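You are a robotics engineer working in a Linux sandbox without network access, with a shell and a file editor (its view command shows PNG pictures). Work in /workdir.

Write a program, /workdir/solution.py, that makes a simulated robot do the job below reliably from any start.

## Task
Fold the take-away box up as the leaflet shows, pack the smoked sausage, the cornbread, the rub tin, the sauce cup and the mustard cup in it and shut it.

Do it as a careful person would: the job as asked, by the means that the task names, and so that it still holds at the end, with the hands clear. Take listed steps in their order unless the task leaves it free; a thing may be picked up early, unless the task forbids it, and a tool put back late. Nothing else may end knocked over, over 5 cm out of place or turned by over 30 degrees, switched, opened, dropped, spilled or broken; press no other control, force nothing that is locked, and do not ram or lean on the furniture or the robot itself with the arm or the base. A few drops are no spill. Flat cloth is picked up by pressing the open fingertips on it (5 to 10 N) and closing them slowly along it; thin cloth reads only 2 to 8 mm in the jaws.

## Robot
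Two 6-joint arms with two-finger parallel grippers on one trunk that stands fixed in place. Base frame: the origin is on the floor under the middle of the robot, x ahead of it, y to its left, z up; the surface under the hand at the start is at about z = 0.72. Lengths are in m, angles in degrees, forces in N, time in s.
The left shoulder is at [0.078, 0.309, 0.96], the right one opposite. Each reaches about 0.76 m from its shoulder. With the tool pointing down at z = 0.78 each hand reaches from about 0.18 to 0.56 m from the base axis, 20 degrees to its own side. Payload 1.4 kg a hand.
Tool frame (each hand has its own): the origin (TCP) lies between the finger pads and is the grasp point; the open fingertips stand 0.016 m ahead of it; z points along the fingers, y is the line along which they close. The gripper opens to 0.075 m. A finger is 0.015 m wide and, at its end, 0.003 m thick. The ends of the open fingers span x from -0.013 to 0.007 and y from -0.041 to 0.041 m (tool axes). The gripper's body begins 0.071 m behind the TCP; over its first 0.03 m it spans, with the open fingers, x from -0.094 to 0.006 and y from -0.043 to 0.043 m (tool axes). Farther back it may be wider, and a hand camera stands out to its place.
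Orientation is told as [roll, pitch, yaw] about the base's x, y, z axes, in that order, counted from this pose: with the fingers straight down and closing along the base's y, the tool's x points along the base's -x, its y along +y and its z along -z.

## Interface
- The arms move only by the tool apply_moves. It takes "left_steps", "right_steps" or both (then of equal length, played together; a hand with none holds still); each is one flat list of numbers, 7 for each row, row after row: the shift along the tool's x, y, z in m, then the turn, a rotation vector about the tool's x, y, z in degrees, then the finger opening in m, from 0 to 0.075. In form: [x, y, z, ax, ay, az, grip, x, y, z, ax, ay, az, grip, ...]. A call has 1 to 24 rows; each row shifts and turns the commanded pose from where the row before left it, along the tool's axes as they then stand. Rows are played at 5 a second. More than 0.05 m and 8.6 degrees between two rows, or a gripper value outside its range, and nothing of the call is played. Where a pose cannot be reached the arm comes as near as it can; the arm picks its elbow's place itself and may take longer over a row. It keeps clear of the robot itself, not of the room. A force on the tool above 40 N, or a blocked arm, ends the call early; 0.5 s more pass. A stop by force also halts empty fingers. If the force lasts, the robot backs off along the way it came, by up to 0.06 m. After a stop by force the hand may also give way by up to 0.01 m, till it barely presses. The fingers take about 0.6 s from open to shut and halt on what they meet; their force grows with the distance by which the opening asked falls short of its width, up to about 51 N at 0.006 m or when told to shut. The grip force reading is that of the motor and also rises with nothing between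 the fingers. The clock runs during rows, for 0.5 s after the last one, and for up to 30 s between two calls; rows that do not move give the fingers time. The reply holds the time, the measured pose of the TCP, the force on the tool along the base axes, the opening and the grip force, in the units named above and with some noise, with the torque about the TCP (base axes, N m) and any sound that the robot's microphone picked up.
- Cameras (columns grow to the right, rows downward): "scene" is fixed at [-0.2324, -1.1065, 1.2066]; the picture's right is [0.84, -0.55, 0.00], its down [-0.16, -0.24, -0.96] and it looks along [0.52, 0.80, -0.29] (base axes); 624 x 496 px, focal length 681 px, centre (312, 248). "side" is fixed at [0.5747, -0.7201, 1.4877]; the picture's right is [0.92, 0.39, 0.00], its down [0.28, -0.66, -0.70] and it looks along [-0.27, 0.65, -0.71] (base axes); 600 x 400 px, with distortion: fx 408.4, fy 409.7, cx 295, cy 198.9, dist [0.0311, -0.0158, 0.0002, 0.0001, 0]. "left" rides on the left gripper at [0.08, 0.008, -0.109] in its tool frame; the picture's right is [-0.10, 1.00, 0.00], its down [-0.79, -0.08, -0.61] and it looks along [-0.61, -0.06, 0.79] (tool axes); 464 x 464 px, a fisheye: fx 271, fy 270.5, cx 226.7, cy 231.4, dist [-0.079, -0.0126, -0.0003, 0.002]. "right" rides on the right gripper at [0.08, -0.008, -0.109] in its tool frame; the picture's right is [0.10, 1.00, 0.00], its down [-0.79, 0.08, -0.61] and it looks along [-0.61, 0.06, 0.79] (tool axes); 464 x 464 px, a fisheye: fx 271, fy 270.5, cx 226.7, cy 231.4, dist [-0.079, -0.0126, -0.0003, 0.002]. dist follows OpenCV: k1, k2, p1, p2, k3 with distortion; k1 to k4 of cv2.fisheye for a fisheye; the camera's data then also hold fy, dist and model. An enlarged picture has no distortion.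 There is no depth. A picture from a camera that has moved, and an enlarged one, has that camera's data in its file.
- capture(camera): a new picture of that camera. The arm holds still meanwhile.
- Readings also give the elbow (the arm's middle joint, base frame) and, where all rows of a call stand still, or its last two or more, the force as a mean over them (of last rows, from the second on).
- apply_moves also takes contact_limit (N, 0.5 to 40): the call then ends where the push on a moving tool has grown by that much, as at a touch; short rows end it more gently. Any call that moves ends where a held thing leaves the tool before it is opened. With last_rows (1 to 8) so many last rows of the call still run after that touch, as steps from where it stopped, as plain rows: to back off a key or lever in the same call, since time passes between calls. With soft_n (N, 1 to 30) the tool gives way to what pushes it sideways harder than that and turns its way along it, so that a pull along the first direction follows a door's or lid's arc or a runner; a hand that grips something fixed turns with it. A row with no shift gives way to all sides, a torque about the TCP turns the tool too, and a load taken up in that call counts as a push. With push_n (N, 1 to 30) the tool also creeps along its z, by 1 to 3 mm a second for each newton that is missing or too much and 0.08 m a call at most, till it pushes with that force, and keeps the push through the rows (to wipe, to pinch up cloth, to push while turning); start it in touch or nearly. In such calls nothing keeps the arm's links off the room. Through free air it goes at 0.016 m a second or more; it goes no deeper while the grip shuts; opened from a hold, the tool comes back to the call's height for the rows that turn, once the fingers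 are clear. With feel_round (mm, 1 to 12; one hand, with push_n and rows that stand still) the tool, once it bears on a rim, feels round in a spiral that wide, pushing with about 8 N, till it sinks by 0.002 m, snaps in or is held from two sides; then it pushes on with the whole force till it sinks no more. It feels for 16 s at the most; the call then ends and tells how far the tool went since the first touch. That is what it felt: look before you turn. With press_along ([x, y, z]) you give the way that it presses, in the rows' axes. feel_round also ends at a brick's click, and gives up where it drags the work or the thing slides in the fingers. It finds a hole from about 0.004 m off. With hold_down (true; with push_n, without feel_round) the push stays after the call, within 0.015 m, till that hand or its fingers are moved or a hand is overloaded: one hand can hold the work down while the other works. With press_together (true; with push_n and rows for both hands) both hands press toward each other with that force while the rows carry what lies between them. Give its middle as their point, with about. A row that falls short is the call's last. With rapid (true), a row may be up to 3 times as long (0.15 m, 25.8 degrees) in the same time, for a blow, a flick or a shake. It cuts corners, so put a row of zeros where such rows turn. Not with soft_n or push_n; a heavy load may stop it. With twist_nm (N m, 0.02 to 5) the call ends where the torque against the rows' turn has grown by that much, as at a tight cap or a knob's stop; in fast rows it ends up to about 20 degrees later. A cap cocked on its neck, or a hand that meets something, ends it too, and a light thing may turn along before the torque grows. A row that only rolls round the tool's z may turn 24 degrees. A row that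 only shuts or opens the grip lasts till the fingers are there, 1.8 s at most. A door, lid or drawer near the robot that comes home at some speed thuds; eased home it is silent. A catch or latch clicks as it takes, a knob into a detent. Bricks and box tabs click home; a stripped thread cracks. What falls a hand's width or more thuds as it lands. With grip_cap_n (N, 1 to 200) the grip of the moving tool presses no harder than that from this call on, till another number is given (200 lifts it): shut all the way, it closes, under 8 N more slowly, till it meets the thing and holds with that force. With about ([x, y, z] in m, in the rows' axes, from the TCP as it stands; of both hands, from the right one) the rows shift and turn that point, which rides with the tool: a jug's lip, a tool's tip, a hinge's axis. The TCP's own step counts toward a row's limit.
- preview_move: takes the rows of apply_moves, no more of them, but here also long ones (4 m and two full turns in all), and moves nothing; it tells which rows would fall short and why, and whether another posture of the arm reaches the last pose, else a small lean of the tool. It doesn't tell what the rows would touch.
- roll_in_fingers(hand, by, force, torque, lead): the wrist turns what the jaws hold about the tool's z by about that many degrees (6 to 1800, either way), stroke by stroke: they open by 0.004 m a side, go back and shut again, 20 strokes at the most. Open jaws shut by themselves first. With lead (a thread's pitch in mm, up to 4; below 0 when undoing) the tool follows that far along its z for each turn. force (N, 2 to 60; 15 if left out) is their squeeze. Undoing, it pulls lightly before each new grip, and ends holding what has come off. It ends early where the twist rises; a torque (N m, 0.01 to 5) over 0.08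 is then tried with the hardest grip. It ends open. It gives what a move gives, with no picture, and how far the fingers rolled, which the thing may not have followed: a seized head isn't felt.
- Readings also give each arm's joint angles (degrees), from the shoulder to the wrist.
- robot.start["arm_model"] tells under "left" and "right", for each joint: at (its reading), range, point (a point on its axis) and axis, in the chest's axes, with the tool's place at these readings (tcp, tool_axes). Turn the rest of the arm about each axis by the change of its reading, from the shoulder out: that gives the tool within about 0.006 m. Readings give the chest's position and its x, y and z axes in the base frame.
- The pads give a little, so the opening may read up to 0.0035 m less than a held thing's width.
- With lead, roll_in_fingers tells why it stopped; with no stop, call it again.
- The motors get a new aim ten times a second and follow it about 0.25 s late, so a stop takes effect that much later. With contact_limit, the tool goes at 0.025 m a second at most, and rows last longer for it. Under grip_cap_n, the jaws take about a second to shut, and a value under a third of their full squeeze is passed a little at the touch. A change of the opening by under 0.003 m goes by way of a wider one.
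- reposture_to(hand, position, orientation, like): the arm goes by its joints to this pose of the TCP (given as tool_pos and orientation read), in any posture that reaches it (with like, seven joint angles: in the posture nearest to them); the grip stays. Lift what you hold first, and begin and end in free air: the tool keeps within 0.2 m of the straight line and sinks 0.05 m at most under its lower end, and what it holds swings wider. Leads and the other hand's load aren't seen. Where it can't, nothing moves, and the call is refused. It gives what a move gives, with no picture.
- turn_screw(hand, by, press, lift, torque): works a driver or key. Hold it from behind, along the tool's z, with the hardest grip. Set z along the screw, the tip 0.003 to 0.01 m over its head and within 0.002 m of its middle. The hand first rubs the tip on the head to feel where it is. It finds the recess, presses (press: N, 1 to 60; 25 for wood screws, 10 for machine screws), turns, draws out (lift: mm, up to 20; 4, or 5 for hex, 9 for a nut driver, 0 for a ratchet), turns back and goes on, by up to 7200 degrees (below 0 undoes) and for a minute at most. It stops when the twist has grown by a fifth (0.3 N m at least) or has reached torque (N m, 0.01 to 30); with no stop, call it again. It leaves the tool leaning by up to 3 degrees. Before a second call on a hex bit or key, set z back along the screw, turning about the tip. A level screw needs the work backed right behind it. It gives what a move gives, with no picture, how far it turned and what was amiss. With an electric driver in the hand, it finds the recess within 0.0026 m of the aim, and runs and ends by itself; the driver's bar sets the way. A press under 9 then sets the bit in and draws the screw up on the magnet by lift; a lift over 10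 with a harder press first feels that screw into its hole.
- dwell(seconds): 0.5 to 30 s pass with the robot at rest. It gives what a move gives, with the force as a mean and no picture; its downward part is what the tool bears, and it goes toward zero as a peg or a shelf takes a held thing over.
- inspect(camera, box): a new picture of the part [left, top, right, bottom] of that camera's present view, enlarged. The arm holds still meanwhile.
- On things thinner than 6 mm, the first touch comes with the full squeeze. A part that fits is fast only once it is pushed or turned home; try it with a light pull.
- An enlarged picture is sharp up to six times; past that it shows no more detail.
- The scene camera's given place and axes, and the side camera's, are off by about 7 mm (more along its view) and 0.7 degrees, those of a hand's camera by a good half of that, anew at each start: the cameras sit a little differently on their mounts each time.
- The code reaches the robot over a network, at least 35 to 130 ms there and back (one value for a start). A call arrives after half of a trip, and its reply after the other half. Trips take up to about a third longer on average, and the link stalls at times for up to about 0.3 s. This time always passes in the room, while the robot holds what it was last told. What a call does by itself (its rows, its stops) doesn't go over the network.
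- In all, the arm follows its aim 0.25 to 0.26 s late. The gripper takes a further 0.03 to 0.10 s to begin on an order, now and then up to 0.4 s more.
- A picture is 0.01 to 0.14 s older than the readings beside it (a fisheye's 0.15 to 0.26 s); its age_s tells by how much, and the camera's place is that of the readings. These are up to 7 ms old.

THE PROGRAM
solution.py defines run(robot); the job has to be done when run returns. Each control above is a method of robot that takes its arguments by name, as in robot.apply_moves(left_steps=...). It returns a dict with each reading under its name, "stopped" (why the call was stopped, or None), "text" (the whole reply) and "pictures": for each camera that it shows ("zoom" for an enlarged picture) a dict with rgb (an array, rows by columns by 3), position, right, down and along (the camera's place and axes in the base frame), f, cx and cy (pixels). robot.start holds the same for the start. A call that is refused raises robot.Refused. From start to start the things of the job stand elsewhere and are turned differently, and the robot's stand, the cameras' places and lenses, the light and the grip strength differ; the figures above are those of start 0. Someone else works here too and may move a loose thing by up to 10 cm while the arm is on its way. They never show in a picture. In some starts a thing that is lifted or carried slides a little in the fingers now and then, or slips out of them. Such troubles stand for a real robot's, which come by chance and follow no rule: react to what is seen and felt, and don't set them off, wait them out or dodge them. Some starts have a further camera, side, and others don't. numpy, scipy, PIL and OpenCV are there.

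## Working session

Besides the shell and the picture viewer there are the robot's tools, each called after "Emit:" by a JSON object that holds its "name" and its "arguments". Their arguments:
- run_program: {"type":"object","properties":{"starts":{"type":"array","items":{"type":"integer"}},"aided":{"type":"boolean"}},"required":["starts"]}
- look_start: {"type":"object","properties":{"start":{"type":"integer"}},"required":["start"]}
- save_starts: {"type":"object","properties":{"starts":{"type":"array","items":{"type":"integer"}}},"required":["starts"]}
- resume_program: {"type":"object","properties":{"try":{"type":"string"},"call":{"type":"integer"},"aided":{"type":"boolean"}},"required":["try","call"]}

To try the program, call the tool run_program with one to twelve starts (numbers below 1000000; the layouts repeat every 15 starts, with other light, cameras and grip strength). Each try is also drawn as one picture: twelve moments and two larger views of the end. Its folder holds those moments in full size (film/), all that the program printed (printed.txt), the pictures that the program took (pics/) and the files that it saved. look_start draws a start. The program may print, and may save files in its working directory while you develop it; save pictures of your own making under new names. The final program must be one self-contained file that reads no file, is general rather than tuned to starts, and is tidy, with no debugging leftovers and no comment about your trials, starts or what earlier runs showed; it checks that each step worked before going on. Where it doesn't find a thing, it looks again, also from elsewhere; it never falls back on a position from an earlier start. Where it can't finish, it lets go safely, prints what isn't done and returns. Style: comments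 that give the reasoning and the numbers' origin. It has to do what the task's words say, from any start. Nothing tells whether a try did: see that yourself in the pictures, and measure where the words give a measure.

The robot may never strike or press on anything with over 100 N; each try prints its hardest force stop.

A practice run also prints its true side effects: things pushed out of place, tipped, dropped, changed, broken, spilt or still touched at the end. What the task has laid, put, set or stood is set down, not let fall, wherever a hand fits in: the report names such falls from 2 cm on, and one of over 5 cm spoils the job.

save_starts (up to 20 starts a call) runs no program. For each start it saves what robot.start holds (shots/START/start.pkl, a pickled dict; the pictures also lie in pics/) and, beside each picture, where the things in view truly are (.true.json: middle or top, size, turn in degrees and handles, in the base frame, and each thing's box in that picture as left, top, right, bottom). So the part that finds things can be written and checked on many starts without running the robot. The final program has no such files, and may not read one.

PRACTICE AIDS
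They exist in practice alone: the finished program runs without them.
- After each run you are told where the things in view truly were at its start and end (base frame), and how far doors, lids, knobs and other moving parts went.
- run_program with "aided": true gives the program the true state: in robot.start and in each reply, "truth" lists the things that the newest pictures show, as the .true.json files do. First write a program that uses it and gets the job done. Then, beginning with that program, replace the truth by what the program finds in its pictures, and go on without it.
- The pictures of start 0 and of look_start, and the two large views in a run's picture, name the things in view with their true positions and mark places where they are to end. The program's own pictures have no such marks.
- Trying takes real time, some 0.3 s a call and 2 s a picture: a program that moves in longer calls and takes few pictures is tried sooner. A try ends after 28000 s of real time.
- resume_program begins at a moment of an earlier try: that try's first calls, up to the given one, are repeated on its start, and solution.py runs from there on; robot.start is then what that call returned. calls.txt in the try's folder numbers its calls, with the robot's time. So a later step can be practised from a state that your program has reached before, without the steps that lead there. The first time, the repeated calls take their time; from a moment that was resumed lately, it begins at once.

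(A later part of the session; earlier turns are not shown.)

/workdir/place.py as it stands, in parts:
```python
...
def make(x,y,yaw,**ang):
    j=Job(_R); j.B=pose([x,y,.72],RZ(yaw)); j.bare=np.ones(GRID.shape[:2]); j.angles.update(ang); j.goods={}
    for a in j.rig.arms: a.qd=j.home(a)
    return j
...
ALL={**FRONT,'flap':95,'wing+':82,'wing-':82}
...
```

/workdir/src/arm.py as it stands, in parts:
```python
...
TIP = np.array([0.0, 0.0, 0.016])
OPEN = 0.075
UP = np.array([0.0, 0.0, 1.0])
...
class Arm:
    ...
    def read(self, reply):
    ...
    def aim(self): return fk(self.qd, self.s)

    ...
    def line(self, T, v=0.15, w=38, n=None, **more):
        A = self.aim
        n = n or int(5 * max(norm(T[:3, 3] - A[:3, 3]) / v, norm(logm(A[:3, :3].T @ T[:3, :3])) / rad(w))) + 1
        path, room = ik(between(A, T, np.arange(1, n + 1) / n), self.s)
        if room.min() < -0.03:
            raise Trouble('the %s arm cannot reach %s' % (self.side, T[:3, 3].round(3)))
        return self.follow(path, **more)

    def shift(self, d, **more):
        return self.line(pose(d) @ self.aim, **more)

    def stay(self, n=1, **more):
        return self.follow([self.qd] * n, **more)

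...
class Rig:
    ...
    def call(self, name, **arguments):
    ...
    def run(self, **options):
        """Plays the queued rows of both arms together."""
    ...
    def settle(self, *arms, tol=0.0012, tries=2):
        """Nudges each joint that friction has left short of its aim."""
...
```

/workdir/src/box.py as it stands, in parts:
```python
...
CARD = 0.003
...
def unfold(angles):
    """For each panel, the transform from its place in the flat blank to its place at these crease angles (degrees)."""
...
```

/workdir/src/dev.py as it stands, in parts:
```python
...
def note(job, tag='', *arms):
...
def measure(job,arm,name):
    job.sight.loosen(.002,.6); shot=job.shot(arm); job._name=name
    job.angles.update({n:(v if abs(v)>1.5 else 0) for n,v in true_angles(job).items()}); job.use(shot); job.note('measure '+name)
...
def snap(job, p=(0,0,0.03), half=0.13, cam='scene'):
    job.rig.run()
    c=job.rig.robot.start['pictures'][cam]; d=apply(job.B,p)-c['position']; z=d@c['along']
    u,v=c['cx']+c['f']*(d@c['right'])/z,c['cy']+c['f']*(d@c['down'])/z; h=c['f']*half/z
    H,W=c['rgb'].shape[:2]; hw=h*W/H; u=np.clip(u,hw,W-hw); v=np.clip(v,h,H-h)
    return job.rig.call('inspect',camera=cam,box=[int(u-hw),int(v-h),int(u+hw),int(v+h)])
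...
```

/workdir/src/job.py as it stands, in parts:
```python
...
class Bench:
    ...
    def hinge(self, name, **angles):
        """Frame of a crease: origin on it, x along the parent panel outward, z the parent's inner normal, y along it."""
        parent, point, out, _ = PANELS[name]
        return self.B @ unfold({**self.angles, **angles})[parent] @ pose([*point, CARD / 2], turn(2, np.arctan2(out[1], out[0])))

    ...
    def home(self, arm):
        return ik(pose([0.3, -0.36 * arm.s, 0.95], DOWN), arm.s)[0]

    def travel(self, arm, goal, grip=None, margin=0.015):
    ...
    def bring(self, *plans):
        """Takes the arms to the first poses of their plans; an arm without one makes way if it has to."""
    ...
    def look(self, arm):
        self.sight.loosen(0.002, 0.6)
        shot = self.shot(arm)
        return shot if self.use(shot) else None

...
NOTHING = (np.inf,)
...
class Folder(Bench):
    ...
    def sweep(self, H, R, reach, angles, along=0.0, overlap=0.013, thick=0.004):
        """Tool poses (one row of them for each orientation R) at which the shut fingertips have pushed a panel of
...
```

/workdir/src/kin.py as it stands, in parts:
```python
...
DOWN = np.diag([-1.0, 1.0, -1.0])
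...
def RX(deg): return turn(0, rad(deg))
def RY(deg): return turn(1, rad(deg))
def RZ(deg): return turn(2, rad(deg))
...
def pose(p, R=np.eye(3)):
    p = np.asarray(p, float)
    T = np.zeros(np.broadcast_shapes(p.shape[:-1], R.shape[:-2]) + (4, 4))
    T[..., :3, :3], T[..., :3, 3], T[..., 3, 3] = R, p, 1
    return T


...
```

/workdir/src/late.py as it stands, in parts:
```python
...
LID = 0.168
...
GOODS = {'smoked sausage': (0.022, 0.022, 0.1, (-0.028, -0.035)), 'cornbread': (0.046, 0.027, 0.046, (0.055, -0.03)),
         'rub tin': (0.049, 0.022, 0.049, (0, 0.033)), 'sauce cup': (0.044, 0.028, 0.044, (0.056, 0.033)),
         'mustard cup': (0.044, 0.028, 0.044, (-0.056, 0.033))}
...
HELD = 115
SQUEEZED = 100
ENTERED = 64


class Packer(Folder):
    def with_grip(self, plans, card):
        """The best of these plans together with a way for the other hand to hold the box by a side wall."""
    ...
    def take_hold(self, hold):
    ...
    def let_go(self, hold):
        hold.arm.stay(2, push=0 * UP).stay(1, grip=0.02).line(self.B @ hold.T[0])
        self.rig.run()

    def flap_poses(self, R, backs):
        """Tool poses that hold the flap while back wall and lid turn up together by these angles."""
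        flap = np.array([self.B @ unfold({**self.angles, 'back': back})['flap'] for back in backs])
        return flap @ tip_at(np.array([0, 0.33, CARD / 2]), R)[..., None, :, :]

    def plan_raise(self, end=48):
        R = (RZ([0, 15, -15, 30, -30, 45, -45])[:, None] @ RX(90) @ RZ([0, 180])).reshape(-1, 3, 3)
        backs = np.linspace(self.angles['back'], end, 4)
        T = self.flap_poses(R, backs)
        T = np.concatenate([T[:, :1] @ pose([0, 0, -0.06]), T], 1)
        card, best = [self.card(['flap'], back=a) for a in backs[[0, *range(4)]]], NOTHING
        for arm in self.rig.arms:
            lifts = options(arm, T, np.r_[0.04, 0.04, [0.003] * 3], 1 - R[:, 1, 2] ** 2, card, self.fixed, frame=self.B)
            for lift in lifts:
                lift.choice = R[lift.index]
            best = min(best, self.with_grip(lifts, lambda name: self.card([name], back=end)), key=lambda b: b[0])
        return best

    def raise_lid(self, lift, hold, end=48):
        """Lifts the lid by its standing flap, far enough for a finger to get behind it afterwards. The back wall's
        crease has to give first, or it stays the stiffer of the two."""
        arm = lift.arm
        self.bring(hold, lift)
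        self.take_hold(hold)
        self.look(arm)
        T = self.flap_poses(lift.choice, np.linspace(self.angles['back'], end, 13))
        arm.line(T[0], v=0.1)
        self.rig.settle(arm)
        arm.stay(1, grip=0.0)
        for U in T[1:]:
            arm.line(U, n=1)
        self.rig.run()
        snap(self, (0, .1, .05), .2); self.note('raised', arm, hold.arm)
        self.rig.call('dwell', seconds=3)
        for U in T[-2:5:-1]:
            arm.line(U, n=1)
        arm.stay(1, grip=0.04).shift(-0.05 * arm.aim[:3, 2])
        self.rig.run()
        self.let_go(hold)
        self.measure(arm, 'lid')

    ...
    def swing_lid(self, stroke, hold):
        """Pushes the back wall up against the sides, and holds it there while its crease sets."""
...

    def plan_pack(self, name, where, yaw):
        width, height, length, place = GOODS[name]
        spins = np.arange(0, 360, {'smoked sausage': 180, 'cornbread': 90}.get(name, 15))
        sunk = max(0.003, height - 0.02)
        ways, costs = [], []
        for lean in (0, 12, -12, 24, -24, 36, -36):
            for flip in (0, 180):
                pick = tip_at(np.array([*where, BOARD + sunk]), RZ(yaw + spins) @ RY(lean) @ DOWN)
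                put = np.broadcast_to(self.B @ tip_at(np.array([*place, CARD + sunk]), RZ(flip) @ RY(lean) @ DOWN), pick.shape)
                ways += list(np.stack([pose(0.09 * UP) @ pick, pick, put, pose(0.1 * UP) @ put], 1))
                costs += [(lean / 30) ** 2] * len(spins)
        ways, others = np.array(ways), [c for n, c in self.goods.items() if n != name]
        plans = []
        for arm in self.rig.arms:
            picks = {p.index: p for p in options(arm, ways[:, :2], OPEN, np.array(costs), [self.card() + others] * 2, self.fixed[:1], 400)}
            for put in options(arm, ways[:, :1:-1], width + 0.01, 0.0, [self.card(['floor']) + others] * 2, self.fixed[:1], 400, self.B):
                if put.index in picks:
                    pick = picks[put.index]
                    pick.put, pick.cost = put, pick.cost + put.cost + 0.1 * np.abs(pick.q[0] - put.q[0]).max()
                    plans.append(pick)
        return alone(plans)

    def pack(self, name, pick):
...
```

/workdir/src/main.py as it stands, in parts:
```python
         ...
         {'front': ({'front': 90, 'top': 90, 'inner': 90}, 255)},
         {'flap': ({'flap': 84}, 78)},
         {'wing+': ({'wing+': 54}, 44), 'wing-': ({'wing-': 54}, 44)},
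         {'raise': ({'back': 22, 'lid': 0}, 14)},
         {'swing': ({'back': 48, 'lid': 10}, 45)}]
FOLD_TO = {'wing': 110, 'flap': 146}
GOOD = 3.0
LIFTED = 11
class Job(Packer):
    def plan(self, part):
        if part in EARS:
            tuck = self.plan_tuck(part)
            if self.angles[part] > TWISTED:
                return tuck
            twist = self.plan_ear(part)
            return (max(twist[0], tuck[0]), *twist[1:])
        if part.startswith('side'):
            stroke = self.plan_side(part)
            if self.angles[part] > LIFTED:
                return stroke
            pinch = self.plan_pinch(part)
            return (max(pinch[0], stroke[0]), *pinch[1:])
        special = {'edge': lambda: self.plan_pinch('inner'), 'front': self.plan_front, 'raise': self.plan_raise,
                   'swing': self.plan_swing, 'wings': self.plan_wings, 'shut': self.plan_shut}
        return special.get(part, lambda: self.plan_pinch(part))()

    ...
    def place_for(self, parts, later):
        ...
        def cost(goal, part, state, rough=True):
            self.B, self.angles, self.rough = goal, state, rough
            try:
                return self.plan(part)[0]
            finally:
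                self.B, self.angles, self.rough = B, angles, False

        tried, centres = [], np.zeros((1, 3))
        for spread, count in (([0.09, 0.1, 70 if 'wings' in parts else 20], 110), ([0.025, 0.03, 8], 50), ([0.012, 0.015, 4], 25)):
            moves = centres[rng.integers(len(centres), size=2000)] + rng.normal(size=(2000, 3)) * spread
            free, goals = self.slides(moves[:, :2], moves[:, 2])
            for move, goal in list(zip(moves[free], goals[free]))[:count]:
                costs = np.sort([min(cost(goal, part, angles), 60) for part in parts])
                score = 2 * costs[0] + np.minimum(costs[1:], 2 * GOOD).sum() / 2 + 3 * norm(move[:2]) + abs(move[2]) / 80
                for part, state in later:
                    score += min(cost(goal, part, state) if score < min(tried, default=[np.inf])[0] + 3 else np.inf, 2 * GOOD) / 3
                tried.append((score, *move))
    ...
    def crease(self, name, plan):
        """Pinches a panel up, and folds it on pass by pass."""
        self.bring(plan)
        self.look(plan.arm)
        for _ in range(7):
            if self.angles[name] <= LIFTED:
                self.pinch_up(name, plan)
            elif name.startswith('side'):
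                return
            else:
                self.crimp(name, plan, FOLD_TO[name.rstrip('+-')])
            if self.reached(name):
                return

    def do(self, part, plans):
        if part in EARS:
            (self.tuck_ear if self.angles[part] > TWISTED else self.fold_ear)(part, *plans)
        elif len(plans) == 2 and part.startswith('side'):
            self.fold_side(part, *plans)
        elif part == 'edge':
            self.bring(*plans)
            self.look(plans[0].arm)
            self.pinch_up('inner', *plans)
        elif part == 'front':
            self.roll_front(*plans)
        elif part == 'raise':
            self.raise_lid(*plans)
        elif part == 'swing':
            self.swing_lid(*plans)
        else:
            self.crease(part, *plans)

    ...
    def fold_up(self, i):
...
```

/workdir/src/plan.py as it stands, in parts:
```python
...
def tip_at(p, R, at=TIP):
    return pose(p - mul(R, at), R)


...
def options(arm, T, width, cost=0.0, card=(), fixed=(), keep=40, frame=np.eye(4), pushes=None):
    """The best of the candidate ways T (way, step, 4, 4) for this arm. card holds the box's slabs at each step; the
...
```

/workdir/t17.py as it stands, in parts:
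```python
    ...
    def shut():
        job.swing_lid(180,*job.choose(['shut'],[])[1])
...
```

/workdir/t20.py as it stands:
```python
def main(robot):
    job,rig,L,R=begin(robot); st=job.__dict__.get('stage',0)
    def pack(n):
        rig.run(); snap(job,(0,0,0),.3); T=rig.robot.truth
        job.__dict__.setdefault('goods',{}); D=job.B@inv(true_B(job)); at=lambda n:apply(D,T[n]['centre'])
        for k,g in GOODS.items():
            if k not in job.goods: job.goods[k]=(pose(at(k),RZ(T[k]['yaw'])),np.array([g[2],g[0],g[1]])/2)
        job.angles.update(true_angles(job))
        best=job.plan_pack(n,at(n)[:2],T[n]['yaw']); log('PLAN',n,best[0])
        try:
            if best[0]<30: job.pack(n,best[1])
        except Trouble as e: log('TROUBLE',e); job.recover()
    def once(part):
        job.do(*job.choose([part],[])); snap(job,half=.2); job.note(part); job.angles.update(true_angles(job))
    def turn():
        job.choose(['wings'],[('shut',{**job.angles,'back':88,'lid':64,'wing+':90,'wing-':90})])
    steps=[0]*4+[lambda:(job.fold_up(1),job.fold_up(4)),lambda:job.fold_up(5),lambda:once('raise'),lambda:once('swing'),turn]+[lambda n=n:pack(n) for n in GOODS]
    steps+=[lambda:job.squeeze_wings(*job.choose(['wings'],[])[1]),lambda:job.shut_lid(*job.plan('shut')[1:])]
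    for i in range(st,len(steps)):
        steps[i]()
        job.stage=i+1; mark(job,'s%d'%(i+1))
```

View /workdir/tmp/a.png

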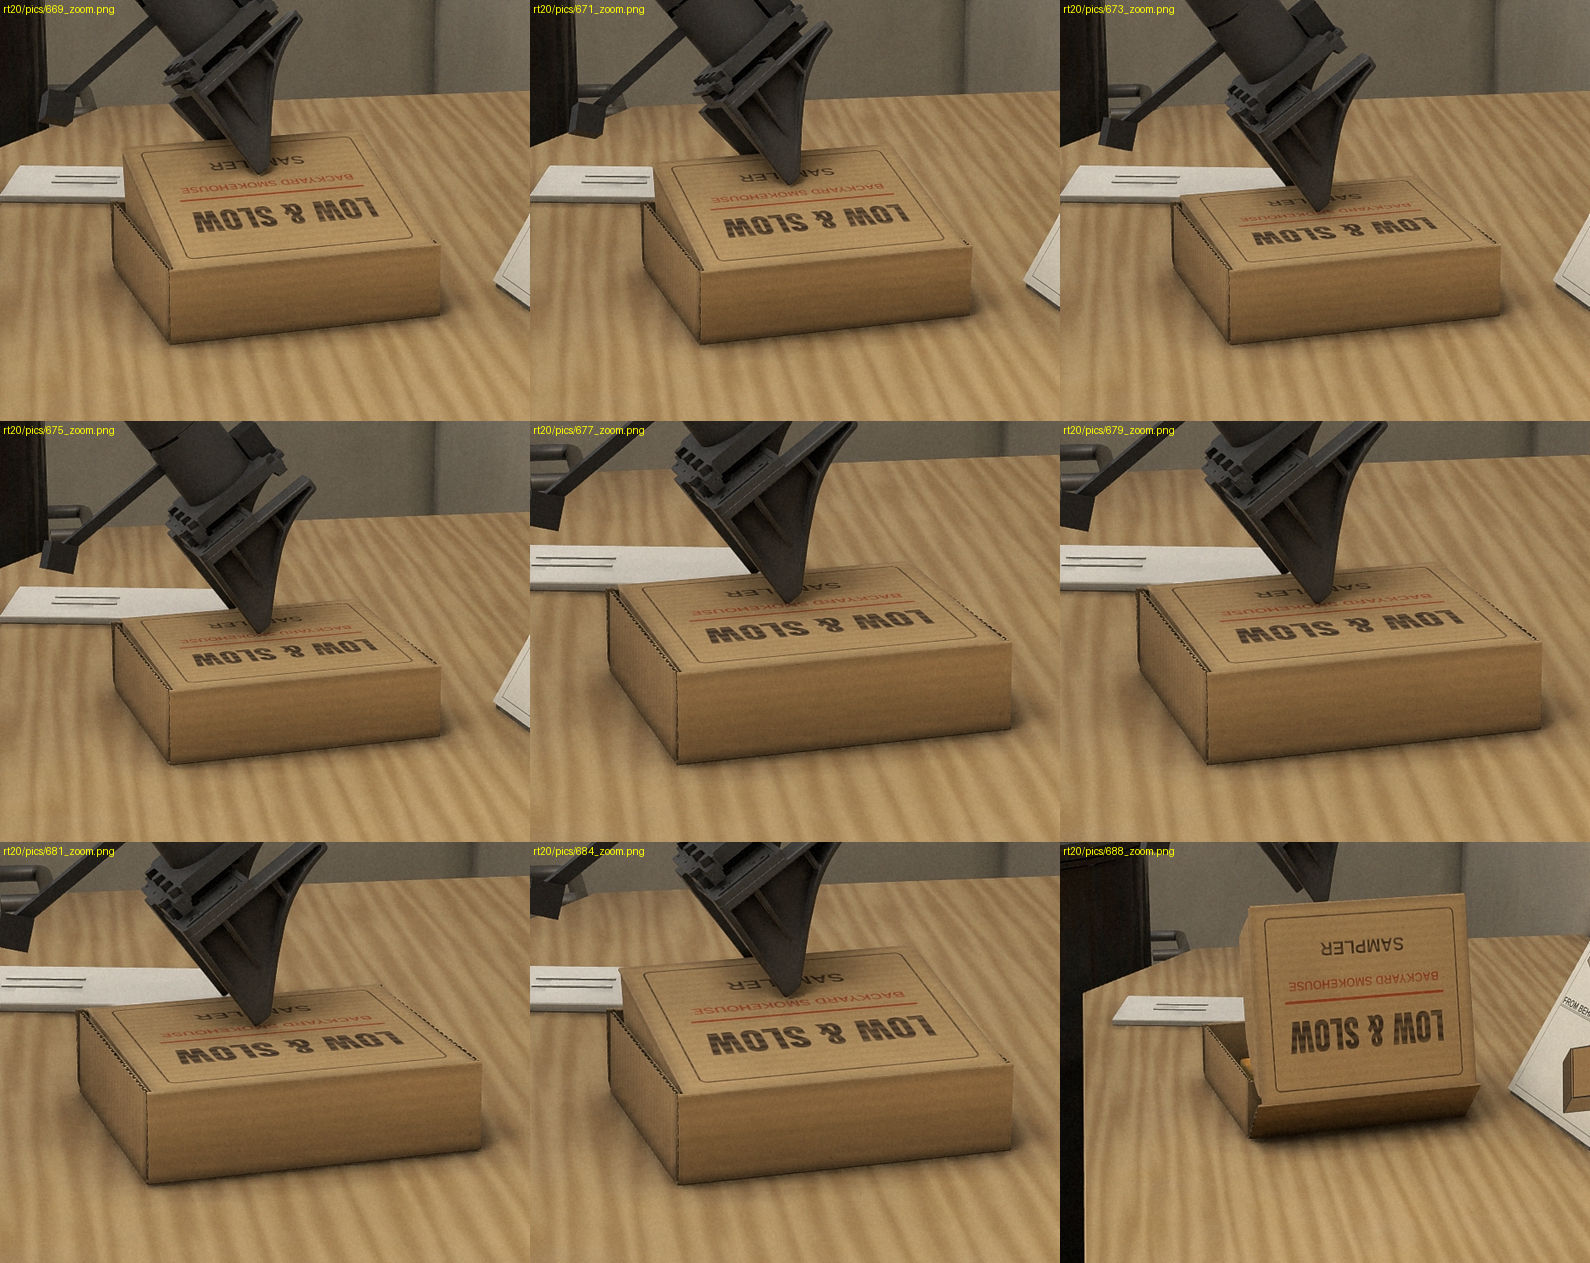

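```bash
cd /workdir; grep -v "look\|cheat" runs/055_start20/log.txt | sed -n 38,85p | cut -c1-170; cat place.py; cat mk.sh
```

```text
322 t688 held r -21,276,14/-20,264,5 e 10,-1,0 F 1,-0,17 w15 g0 |  
325 t691 measure flap | flap=94 | dB -0,2 1
MARK s5 325
PLAN wing- 1.8 ['r']
332 t702 closed r -143,273,1/-79,273,4 e 0,1,-0 F -0,-1,5 w64 g3 |  
333 t708 shut P21-23 lean12 r -142,272,-1/-78,272,1 e 1,-1,-3 F -2,-3,24 w64 g12 | wing-=1 
334 t711 rolled r -127,272,28/-83,271,3 e 2,-1,-3 F -4,1,7 w51 g1 | wing-=39 
338 t715 measure wing- | wing-=17 
342 t721 pinned d20 w64 r -142,269,1/-79,269,2 e -2,-3,-1 F 1,-3,16 w63 g0 |  
343 t724 rolled to 67 w54 r -118,270,32/-80,269,3 e -0,-2,-3 F -5,-2,10 w48 g0 | wing-=26 
346 t728 measure wing- |  | dB 2,-1 -1
349 t733 pinned d22 w65 r -139,270,1/-76,270,2 e -1,-2,-1 F 0,-3,17 w63 g0 |  
350 t736 rolled to 79 w50 r -110,271,29/-77,269,4 e 2,-2,-3 F -4,0,8 w41 g2 | wing-=50 | dB 4,-0 -2
353 t739 measure wing- | wing-=30 
357 t745 pinned d24 w65 r -136,272,1/-73,272,2 e 1,0,-1 F 0,-2,16 w63 g0 | wing-=29 
358 t748 rolled to 86 w48 r -109,272,28/-75,272,3 e 1,-0,-3 F -3,-1,11 w42 g1 | wing-=86 
361 t751 measure wing- | wing-=40 
362 t755 pinned d29 w66 r -129,270,-0/-64,270,2 e 5,-2,-2 F 0,-1,16 w65 g0 |  
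363 t757 rolled to 101 w42 r -94,271,23/-65,271,3 e 6,-1,-4 F -0,-2,15 w35 g0 | wing-=107 
364 t759 closed to 153 w13 r -80,271,11/-70,271,3 e -1,-1,-2 F -1,-2,12 w12 g4 | wing-=138 
365 t765 held r -81,270,11/-70,270,3 e -2,-2,-2 F -3,-1,12 w14 g2 | wing-=132 
368 t769 measure wing- | wing-=75 | dB 2,-2 -1
369 t772 pinned d44 w64 r -112,270,1/-49,270,3 e 5,-2,-1 F 1,-3,17 w63 g0 |  
370 t774 rolled to 111 w47 r -79,267,26/-47,268,4 e 9,-4,-3 F 2,-3,18 w39 g0 | wing-=129 
371 t776 closed to 160 w16 r -66,270,14/-53,269,3 e 0,-2,-1 F 1,-2,17 w17 g0 | wing-=160 
372 t781 held r -66,270,13/-53,270,3 e 0,-2,-1 F 0,-2,15 w17 g0 | top=81 
375 t785 measure wing- | wing-=94 
PLAN wing+ 255.5 ['r']
PLACE 0.5 [0.489 0.092] 152.0
384 t811 slid l 9,-123,31 e 2,-0,-1 F -1,0,-2 w2 g51 | backE+=82 back=-1 | dB -92,-89 -16 z3 t1
PLAN wing+ 0.5 ['r']
395 t828 closed r 81,214,6/147,215,4 e 2,3,2 F 2,1,10 w66 g7 | back=-0 | dB 2,1 -1
396 t834 shut P26-26 lean-12 r 84,218,3/149,219,2 e 3,4,-2 F 2,-4,25 w65 g12 |  
397 t837 rolled r 81,217,3/122,217,25 e -9,2,-7 F -4,0,28 w47 g0 | wing+=8 
401 t841 measure wing+ |  
404 t846 closed r 83,214,6/146,214,4 e 3,2,3 F 1,-1,10 w64 g1 |  
405 t852 shut P26-26 lean-12 r 89,219,3/149,219,2 e 4,5,-3 F -1,-3,24 w60 g11 |  | dB 2,1 0
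406 t855 rolled r 88,218,4/134,217,29 e -0,4,-5 F -1,0,28 w53 g8 | wing+=49 
411 t862 measure wing+ | wing+=21 
415 t868 pinned d21 w64 r 78,214,5/140,215,3 e 1,2,2 F 2,-2,21 w63 g0 |  
416 t870 rolled to 72 w52 r 78,216,5/117,215,34 e 0,4,-1 F 1,1,16 w48 g4 | wing+=73 
419 t874 measure wing+ | wing+=34 
420 t877 pinned d26 w65 r 69,221,5/133,221,3 e -3,9,1 F -0,-2,19 w64 g0 |  
421 t880 rolled to 95 w43 r 70,221,4/99,220,25 e -4,9,-3 F -0,2,16 w36 g0 | wing+=106 
422 t881 closed to 149 w13 r 76,221,4/86,220,12 e 4,8,-0 F -1,-0,15 w13 g4 | wing+=134 
423 t887 held r 76,221,4/87,221,12 e 5,9,-1 F 2,1,17 w13 g2 | wing+=131 
426 t891 measure wing+ | wing+=75 
427 t894 pinned d44 w64 r 52,219,5/114,219,3 e -2,7,1 F -1,-1,18 w62 g0 |  
# cost of plans vs. box placement (no obstacles). usage: from place import *
import os,pickle,time,sys,numpy as np
_st=pickle.load(open('/workdir/runs/037_start22/survey.pkl','rb'))[0]
os.chdir('/tmp'); _n=__name__; exec(open('/workdir/solution.py').read()); log=print
class _R: start=_st; Refused=KeyError
def make(x,y,yaw,**ang):
    j=Job(_R); j.B=pose([x,y,.72],RZ(yaw)); j.bare=np.ones(GRID.shape[:2]); j.angles.update(ang); j.goods={}
    for a in j.rig.arms: a.qd=j.home(a)
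    return j
def why(j,p,card=None):
    a=p.arm; C=p.C[:len(p.q)]; T=fk(p.q,a.s)
    return '%s c%.1f room%.0f body%.0f tab%.0f z%s x%s'%(a.side[0],p.cost,np.degrees(ik(T,a.s)[1].min()),body_gap(C).min()*1e3,(C[...,2]-RADII-TABLE)[:,4:].min()*1e3,T[-1,:3,2].round(1),T[-1,:3,0].round(1))
SIDES={'side+':90,'side-':90}
EARS_={**SIDES,**{e+s:82 for e in('front ear','back ear') for s in'+-'}}
FRONT={**EARS_,'front':90,'top':90,'inner':90,'front ear+':90,'front ear-':90}
ALL={**FRONT,'flap':95,'wing+':82,'wing-':82}
def marked(f,**ang):
    global RESUME; RESUME=f; j=restore(_R)[0]; j.angles.update(ang); return j
#!/bin/bash
# usage: [R=NNN:mark] ./mk.sh test.py
cd /workdir; cat src/kin.py src/arm.py src/box.py src/plan.py src/cam.py src/see.py src/job.py src/late.py src/main.py src/dev.py "$@" > solution.py
if [ -n "$R" ]; then d=$(ls -d runs/${R%%:*}*|head -1); f=/workdir/$d/mark_${R##*:}.pkl; echo "RESUME='$f'" >> solution.py; echo $d $(grep "MARK ${R##*:} " $d/log.txt); else echo "RESUME=None" >> solution.py; fi
```

```bash
cd /workdir && cat > tmp/p16.py <<'E'
import sys; sys.path.insert(0,'/workdir')
from place import *
def lifts(j,end,lag):
    R = (RZ([0, 15, -15, 30, -30, 45, -45])[:, None] @ RX(90) @ RZ([0, 180])).reshape(-1, 3, 3)
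    backs=np.linspace(0,end,5); F=j.angles['flap']
    flap = np.array([j.B @ unfold({**j.angles,'back':b,'flap':F-lag*(b/end)**2})['flap'] for b in backs])
    T=flap @ tip_at(np.array([0, 0.33, CARD / 2]), R)[..., None, :, :]
    T = np.concatenate([T[:, :1] @ pose([0, 0, -0.06]), T], 1)
    card=[j.card(['flap'],back=a) for a in backs[[0,*range(5)]]]
    return min(j.with_grip(options(arm, T, np.r_[0.04, 0.04, [0.003] * 4], 1 - R[:, 1, 2] ** 2, card, j.fixed, frame=j.B),lambda n:j.card([n],back=end))[0] for arm in j.rig.arms)
for F in (55,):
  for end,lag in ((88,0),(88,20),(75,0),(65,0)):
    print('flap',F,'end',end,'lag',lag)
    for yaw in (160,180,200):
        print(' yaw',yaw,' | '.join(' '.join('%4.1f'%min(lifts(make(x,y,yaw,**{**ALL,'flap':F,'wing+':95,'wing-':95}),end,lag),99) for y in (-.08,0,.08)) for x in (.38,.45,.52)),flush=True)
E
time python3 tmp/p16.py
```

```text
flap 55 end 88 lag 0
 yaw 160 99.0 99.0 99.0 | 99.0 99.0 99.0 | 99.0 99.0 99.0
 yaw 180  2.2 18.0 99.0 |  1.4  1.5 99.0 |  1.3  1.5 99.0
 yaw 200  0.8  1.0  1.1 |  1.0  0.9  1.0 |  1.2  1.0  1.0
flap 55 end 88 lag 20
 yaw 160 99.0 99.0 99.0 | 38.4 99.0 99.0 |  1.4 99.0 99.0
 yaw 180  0.8  1.2 18.1 |  0.8  1.1  1.1 |  0.7  1.1 99.0
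 yaw 200  0.7  0.7  0.7 |  1.0  0.7  1.0 |  1.1  1.0  1.0
flap 55 end 75 lag 0
 yaw 160 81.2 99.0 99.0 | 38.3 99.0 99.0 |  1.3 99.0 99.0
 yaw 180  0.7  1.0 18.1 |  0.7  0.7  1.1 |  0.7  1.1  1.1
 yaw 200  0.6  0.6  0.7 |  1.0  0.6  0.6 |  1.0  1.0  1.0
flap 55 end 65 lag 0
 yaw 160 67.7 99.0 99.0 | 18.4 48.9 99.0 |  0.7  1.4 18.5
 yaw 180  0.4  0.4  0.9 |  0.4  0.6  0.6 |  0.6  0.6  1.0
 yaw 200  0.6  0.4  0.5 |  0.9  0.6  0.6 |  0.9  0.8  0.9
real	0m2.026s
user	0m2.020s
sys	0m0.084s
```

```bash
cd /workdir && cp -r src src_bak_0740 && python3 - <<'E'
import re
s=open('src/late.py').read()
a=s.index("    def flap_poses"); b=s.index("    def plan_pack")
new='''    def flap_poses(self, R, backs):
        """Tool poses that hold the flap while back wall and lid turn up together by these angles."""
        flap = np.array([self.B @ unfold({**self.angles, 'back': back})['flap'] for back in backs])
        return flap @ tip_at(np.array([0, 0.33, CARD / 2]), R)[..., None, :, :]

    def plan_raise(self):
        R = (RZ([0, 15, -15, 30, -30, 45, -45])[:, None] @ RX(90) @ RZ([0, 180])).reshape(-1, 3, 3)
        best = NOTHING
        for end, toll in ((88, 0), (76, 1.2)):
            backs = np.linspace(self.angles['back'], end, 5)
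            T = self.flap_poses(R, backs)
            T = np.concatenate([T[:, :1] @ pose([0, 0, -0.06]), T], 1)
            card = [self.card(['flap'], back=a) for a in backs[[0, *range(5)]]]
            for arm in self.rig.arms:
                lifts = options(arm, T, np.r_[0.04, 0.04, [0.003] * 4], toll + 1 - R[:, 1, 2] ** 2, card, self.fixed, frame=self.B)
                for lift in lifts:
                    lift.choice = R[lift.index], end
                best = min(best, self.with_grip(lifts, lambda name: self.card([name], back=end)), key=lambda b: b[0])
        return best

    def raise_lid(self, lift, hold):
        """Lifts the lid by its flap till the back wall stands, and holds it there while the crease sets."""
        arm, (R, end) = lift.arm, lift.choice
        self.bring(hold, lift)
        self.take_hold(hold)
        self.look(arm)
        backs = np.linspace(self.angles['back'], end, 22)
        T = self.flap_poses(R, backs)
        arm.line(T[0], v=0.1)
        self.rig.settle(arm)
        arm.stay(1, grip=0.0)
        for U in T[1:]:
            arm.line(U, n=1)
        self.rig.run()
        snap(self, (0, .1, .1), .2); self.note('raised', arm, hold.arm)
        self.rig.call('dwell', seconds=6)
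        kept = 0.55 * (end - 8)
        for U in T[backs > kept][-2::-1]:
            arm.line(U, n=1)
        arm.stay(1, grip=0.04).shift(-0.05 * arm.aim[:3, 2])
        self.rig.run()
        self.let_go(hold)
        self.angles.update(back=kept)
        snap(self, (0, .1, .1), .2)
        self.measure(arm, 'lid')

    def lid_states(self, totals):
        """The two creases on their way to making these angles together: the back wall goes first, till it meets the sides."""
        back, lid = self.angles['back'], self.angles['lid']
        backs = np.minimum(back + 0.9 * (totals - back - lid), 90)
        return [dict(back=back, lid=total - back) for total, back in zip(totals, backs)]

    def lid_stroke(self, R, totals):
        """The open jaws straddle the lid's edge and its flap. The rear finger pushes back wall and lid up and over; the front
        finger squeezes the flap in past the front wall. For the angles that the two creases make together: the tool's
        poses for each orientation R (box frame), and the openings."""
        T, widths = [], np.interp(totals, [153, 156, 168, 171], [OPEN, 0.037, 0.037, OPEN])
        for total, state, width in zip(totals, self.lid_states(totals), widths):
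            tilt = self.B[:3, :3] @ RX(np.interp(total, [HELD, 156, 168, 171, 178], [0, 16, 26, 5, -3]))
            overlap = np.interp(total, [45, 90], [0.046, 0.036])
            rear = self.sweep(self.hinge('lid', **state), tilt @ R, LID, [state['lid']], overlap=overlap, thick=0.0015)[:, 0]
            T.append(pose(-tilt[:, 1] * (width / 2 + 0.0015)) @ rear)
        return np.stack(T, 1), widths

    def plan_shut(self):
        leans, spins = np.array([(lean, spin) for lean in (0, 12, -12, 24, -24, 36, -36) for spin in (0, 180, 12, 192, -12, 168)]).T
        R, first = RY(leans) @ RZ(spins) @ DOWN, self.angles['back'] + self.angles['lid']
        totals = np.r_[first, 80, HELD, 153, 168, 180]
        T, widths = self.lid_stroke(R, totals)
        ready = pose(0.014 * self.B[:3, 1]) @ T[:, :1]
        T = np.concatenate([pose(0.09 * UP) @ ready, ready, T], 1)
        card = [self.card(['lid', 'flap', 'top', 'front', 'inner'], **state) for state in self.lid_states(totals[[0, 0, *range(6)]])]
        best = NOTHING
        for arm in self.rig.arms:
            strokes = options(arm, T, np.r_[OPEN, OPEN, widths], (leans / 40) ** 2 + 0.7 * (spins % 180 > 0), card, self.fixed, frame=self.B)
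            for stroke in strokes:
                # The hand that holds the box is gone before the lid comes over.
                stroke.choice, stroke.C = R[stroke.index], stroke.C[:5]
            best = min(best, self.with_grip(strokes, lambda name: self.card([name], back=90, lid=HELD - 90)), key=lambda b: b[0])
        return best

    def shut_lid(self, stroke, hold):
        """Takes the lid over, squeezes the flap in behind the front wall and presses the lid home. The flap springs back
        against the wall, and that keeps the lid shut."""
        arm, behind = stroke.arm, pose(0.014 * self.B[:3, 1])
        self.bring(hold, stroke)
        self.take_hold(hold)
        self.measure(arm, 'lid')
        first = self.angles['back'] + self.angles['lid'] - 2

        def play(totals, pushes=0):
            (T,), widths = self.lid_stroke(stroke.choice[None], totals)
            for U, width, push in zip(T, widths, np.broadcast_to(pushes, len(T))):
                rear = TIP + [0, width / 2 * np.sign(U[:3, 1] @ self.B[:3, 1]), 0]
                arm.line(U, n=1, grip=width, push=-push * UP, at=rear)
            self.rig.run()
            snap(self, (0, 0, .09), .15); self.note('%.0f' % totals[-1], arm)

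        T = self.lid_stroke(stroke.choice[None], np.array([first]))[0][0, 0]
        arm.line(pose(0.08 * UP) @ behind @ T).line(behind @ T, v=0.1).line(T, v=0.05)
        play(np.linspace(first, HELD, 18)[1:])
        self.let_go(hold)
        self.angles.update(self.lid_states(np.array([HELD]))[0])
        self.travel(hold.arm, self.home(hold.arm))
        play(np.linspace(HELD, 153, 12)[1:], 1)
        play(np.r_[np.linspace(153.5, 156, 6), 156, 156], 2)
        play(np.linspace(157, 168, 8), 3.5)
        play(np.linspace(168.5, 171, 6), 3.5)
        play(np.r_[np.linspace(172, 182, 7), [182] * 5], np.minimum(np.arange(12) + 3.0, 9))
        self.rig.call('dwell', seconds=5)
        arm.stay(3, push=0 * UP).shift(0.1 * UP, v=0.05)
        snap(self, (0, 0, .05), .13); self.note('eased', arm)
        self.angles.update(back=90, lid=90)
        self.measure(arm, 'lid')
        self.rig.call('dwell', seconds=25)
        snap(self, (0, 0, .05), .13); self.note('later')

'''
s=s[:a]+new+s[b:]
s=s.replace("SQUEEZED = 100\nENTERED = 64\n","")
open('src/late.py','w').write(s)
s=open('src/main.py').read()
s=s.replace("""         {'flap': ({'flap': 84}, 78)},
         {'wing+': ({'wing+': 54}, 44), 'wing-': ({'wing-': 54}, 44)},
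         {'raise': ({'back': 22, 'lid': 0}, 14)},
         {'swing': ({'back': 48, 'lid': 10}, 45)}]
FOLD_TO = {'wing': 110, 'flap': 146}""","""         {'flap': ({'flap': 56}, 50)},
         {'wing+': ({'wing+': 98}, 93), 'wing-': ({'wing-': 98}, 93)},
         {'raise': ({'back': 42, 'lid': 0}, 25)}]
FOLD_TO = {'wing': 170, 'flap': 110}""")
s=s.replace("""'raise': self.plan_raise,
                   'swing': self.plan_swing, 'wings': self.plan_wings, 'shut': self.plan_shut}""","""'raise': self.plan_raise, 'shut': self.plan_shut}""")
s=s.replace("70 if 'wings' in parts else 20","20")
s=s.replace("""        elif part == 'swing':
            self.swing_lid(*plans)
""","""        elif part == 'shut':
            self.shut_lid(*plans)
""")
s=s.replace("for _ in range(7):\n            if self.angles[name] <= LIFTED","for _ in range(9):\n            if self.angles[name] <= LIFTED")
open('src/main.py','w').write(s)
s=open('t20.py').read()
a=s.index("    def turn():"); b=s.index("    for i in range(st")
s=s[:a]+"""    steps=[0]*4+[lambda:(job.fold_up(1),job.fold_up(4)),lambda:job.fold_up(5),lambda:once('raise')]+[lambda n=n:pack(n) for n in GOODS]+[lambda:once('shut')]
"""+s[b:]
open('t21.py','w').write(s)
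E
R=055_start20:s4 ./mk.sh t21.py; cat > tmp/p17.py <<'E'
import sys; sys.path.insert(0,'/workdir')
from place import *
A={**ALL,'flap':55,'wing+':98,'wing-':98}
for part,ang in (('raise',{}),('shut',{'back':42})):
    print(part)
    for yaw in (160,180,200,220):
        print(' yaw',yaw,' | '.join(' '.join('%4.1f'%min(make(x,y,yaw,**{**A,**ang}).plan(part)[0],99) for y in (-.08,0,.08)) for x in (.38,.45,.52)),flush=True)
E
time python3 tmp/p17.py
```

```text
runs/055_start20 MARK s4 290
raise
 yaw 160 99.0 99.0 99.0 | 39.5 99.0 99.0 |  2.5 99.0 99.0
 yaw 180  2.0  2.3 19.3 |  1.4  1.5  2.3 |  1.3  1.5  2.3
 yaw 200  0.8  1.0  1.1 |  1.0  0.9  1.0 |  1.2  1.0  1.0
 yaw 220 99.0  1.0  1.0 | 99.0 99.0 99.0 | 99.0 99.0 99.0
shut
 yaw 160  4.2 99.0 83.9 | 10.3 99.0 85.9 | 99.0 99.0 99.0
 yaw 180  1.8 10.0 81.4 |  2.7 10.5 99.0 | 10.1 99.0 99.0
 yaw 200  1.9  2.4 10.2 |  1.9  2.7 99.0 |  2.8  9.9 99.0
 yaw 220  2.0  2.1  2.8 |  3.6 10.0 10.0 | 99.0 99.0 99.0
real	0m1.637s
user	0m1.789s
sys	0m0.044s
```

Emit:
{"name": "resume_program", "arguments": {"try": "runs/055_start20", "call": 290, "aided": true}}

```text
start 20: the program ran to its end; ended at 1181 s after 331 calls; force stops 1, the hardest at 40 N; side effects: none; picture: runs/065_start20/film.png
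truly, at the start (base frame, m): take-away box middle [0.45, -0.016, 0.721], turned -175.0 degrees; smoked sausage middle [0.361, 0.318, 0.739], turned 168.0 degrees; take-away box inside top [0.45, -0.018, 0.723], turned -175.0 degrees; cornbread middle [0.479, 0.293, 0.741], turned 78.0 degrees; rub tin middle [0.501, -0.447, 0.739], turned -97.0 degrees; sauce cup middle [0.332, -0.426, 0.742], turned -97.0 degrees; mustard cup middle [0.416, -0.437, 0.742], turned -97.0 degrees; take-away box right lid wing middle [0.352, -0.255, 0.721], turned to 0.0 degrees (shut 90.0, open 0.0); take-away box right back ear middle [0.332, -0.142, 0.721], turned to 0.0 degrees (shut 90.0, open 0.0); take-away box right front ear middle [0.313, 0.087, 0.721], turned to -0.0 degrees (shut 90.0, open 0.0); take-away box lid middle [0.469, -0.242, 0.721], turned to 0.0 degrees (shut 90.0, open 0.0); take-away box back wall middle [0.46, -0.132, 0.721], turned to -0.0 degrees (shut 90.0, open 0.0); take-away box right side middle [0.322, -0.027, 0.721], turned to 0.0 degrees (shut 90.0, open 0.0); take-away box lid flap middle [0.478, -0.347, 0.721], turned to 0.0 degrees (shut 90.0, open 0.0); take-away box front wall middle [0.44, 0.099, 0.721], turned to -0.0 degrees (shut 90.0, open 0.0); take-away box wall top middle [0.438, 0.129, 0.721], turned to -0.0 degrees (shut 90.0, open 0.0)
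truly, at the end (base frame, m): take-away box middle [0.571, 0.051, 0.722], turned 129.0 degrees; smoked sausage middle [0.361, 0.318, 0.739], turned 168.0 degrees; take-away box inside top [0.57, 0.05, 0.723], turned 129.0 degrees; cornbread middle [0.479, 0.293, 0.741], turned 78.0 degrees; rub tin middle [0.501, -0.447, 0.739], turned -97.0 degrees; sauce cup middle [0.332, -0.426, 0.742], turned -97.0 degrees; mustard cup middle [0.416, -0.437, 0.742], turned -97.0 degrees; take-away box left lid wing middle [0.453, -0.166, 0.742], turned to 101.3 degrees (shut 90.0, open 0.0); take-away box right side middle [0.507, 0.129, 0.748], turned to 91.4 degrees (shut 90.0, open 0.0); take-away box lid middle [0.396, -0.092, 0.721], turned to 0.1 degrees (shut 90.0, open 0.0); take-away box lid flap middle [0.322, -0.153, 0.74], turned to 55.9 degrees (shut 90.0, open 0.0); take-away box right back ear middle [0.46, 0.053, 0.747], turned to 91.0 degrees (shut 90.0, open 0.0); take-away box right front ear middle [0.592, 0.161, 0.747], turned to 89.6 degrees (shut 90.0, open 0.0); take-away box wall top middle [0.638, 0.106, 0.775], turned to 80.7 degrees (shut 90.0, open 0.0); take-away box inner wall middle [0.635, 0.104, 0.75], turned to 98.4 degrees (shut 90.0, open 0.0); take-away box front wall middle [0.64, 0.108, 0.748], turned to 89.6 degrees (shut 90.0, open 0.0)
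truly, parts that move: take-away box right lid wing turns from 90 (shut) to 0 (open) degrees: 0 at the start, 0 to 167 on the way, 96.6 at the end; take-away box right back ear turns from 90 (shut) to 0 (open) degrees: 0 at the start, 0 to 157.5 on the way, 91 at the end; take-away box right front ear turns from 90 (shut) to 0 (open) degrees: -0 at the start, -0 to 89.6 on the way, 89.6 at the end; take-away box lid turns from 90 (shut) to 0 (open) degrees: 0 at the start, -0.3 to 0.1 on the way, 0.1 at the end; take-away box back wall turns from 90 (shut) to 0 (open) degrees: -0 at the start, -0.8 to 0.2 on the way, -0 at the end; take-away box right side turns from 90 (shut) to 0 (open) degrees: 0 at the start, 0 to 91.5 on the way, 91.4 at the end; take-away box lid flap turns from 90 (shut) to 0 (open) degrees: 0 at the start, 0 to 116.8 on the way, 55.9 at the end; take-away box front wall turns from 90 (shut) to 0 (open) degrees: -0 at the start, -0 to 89.6 on the way, 89.6 at the end
```

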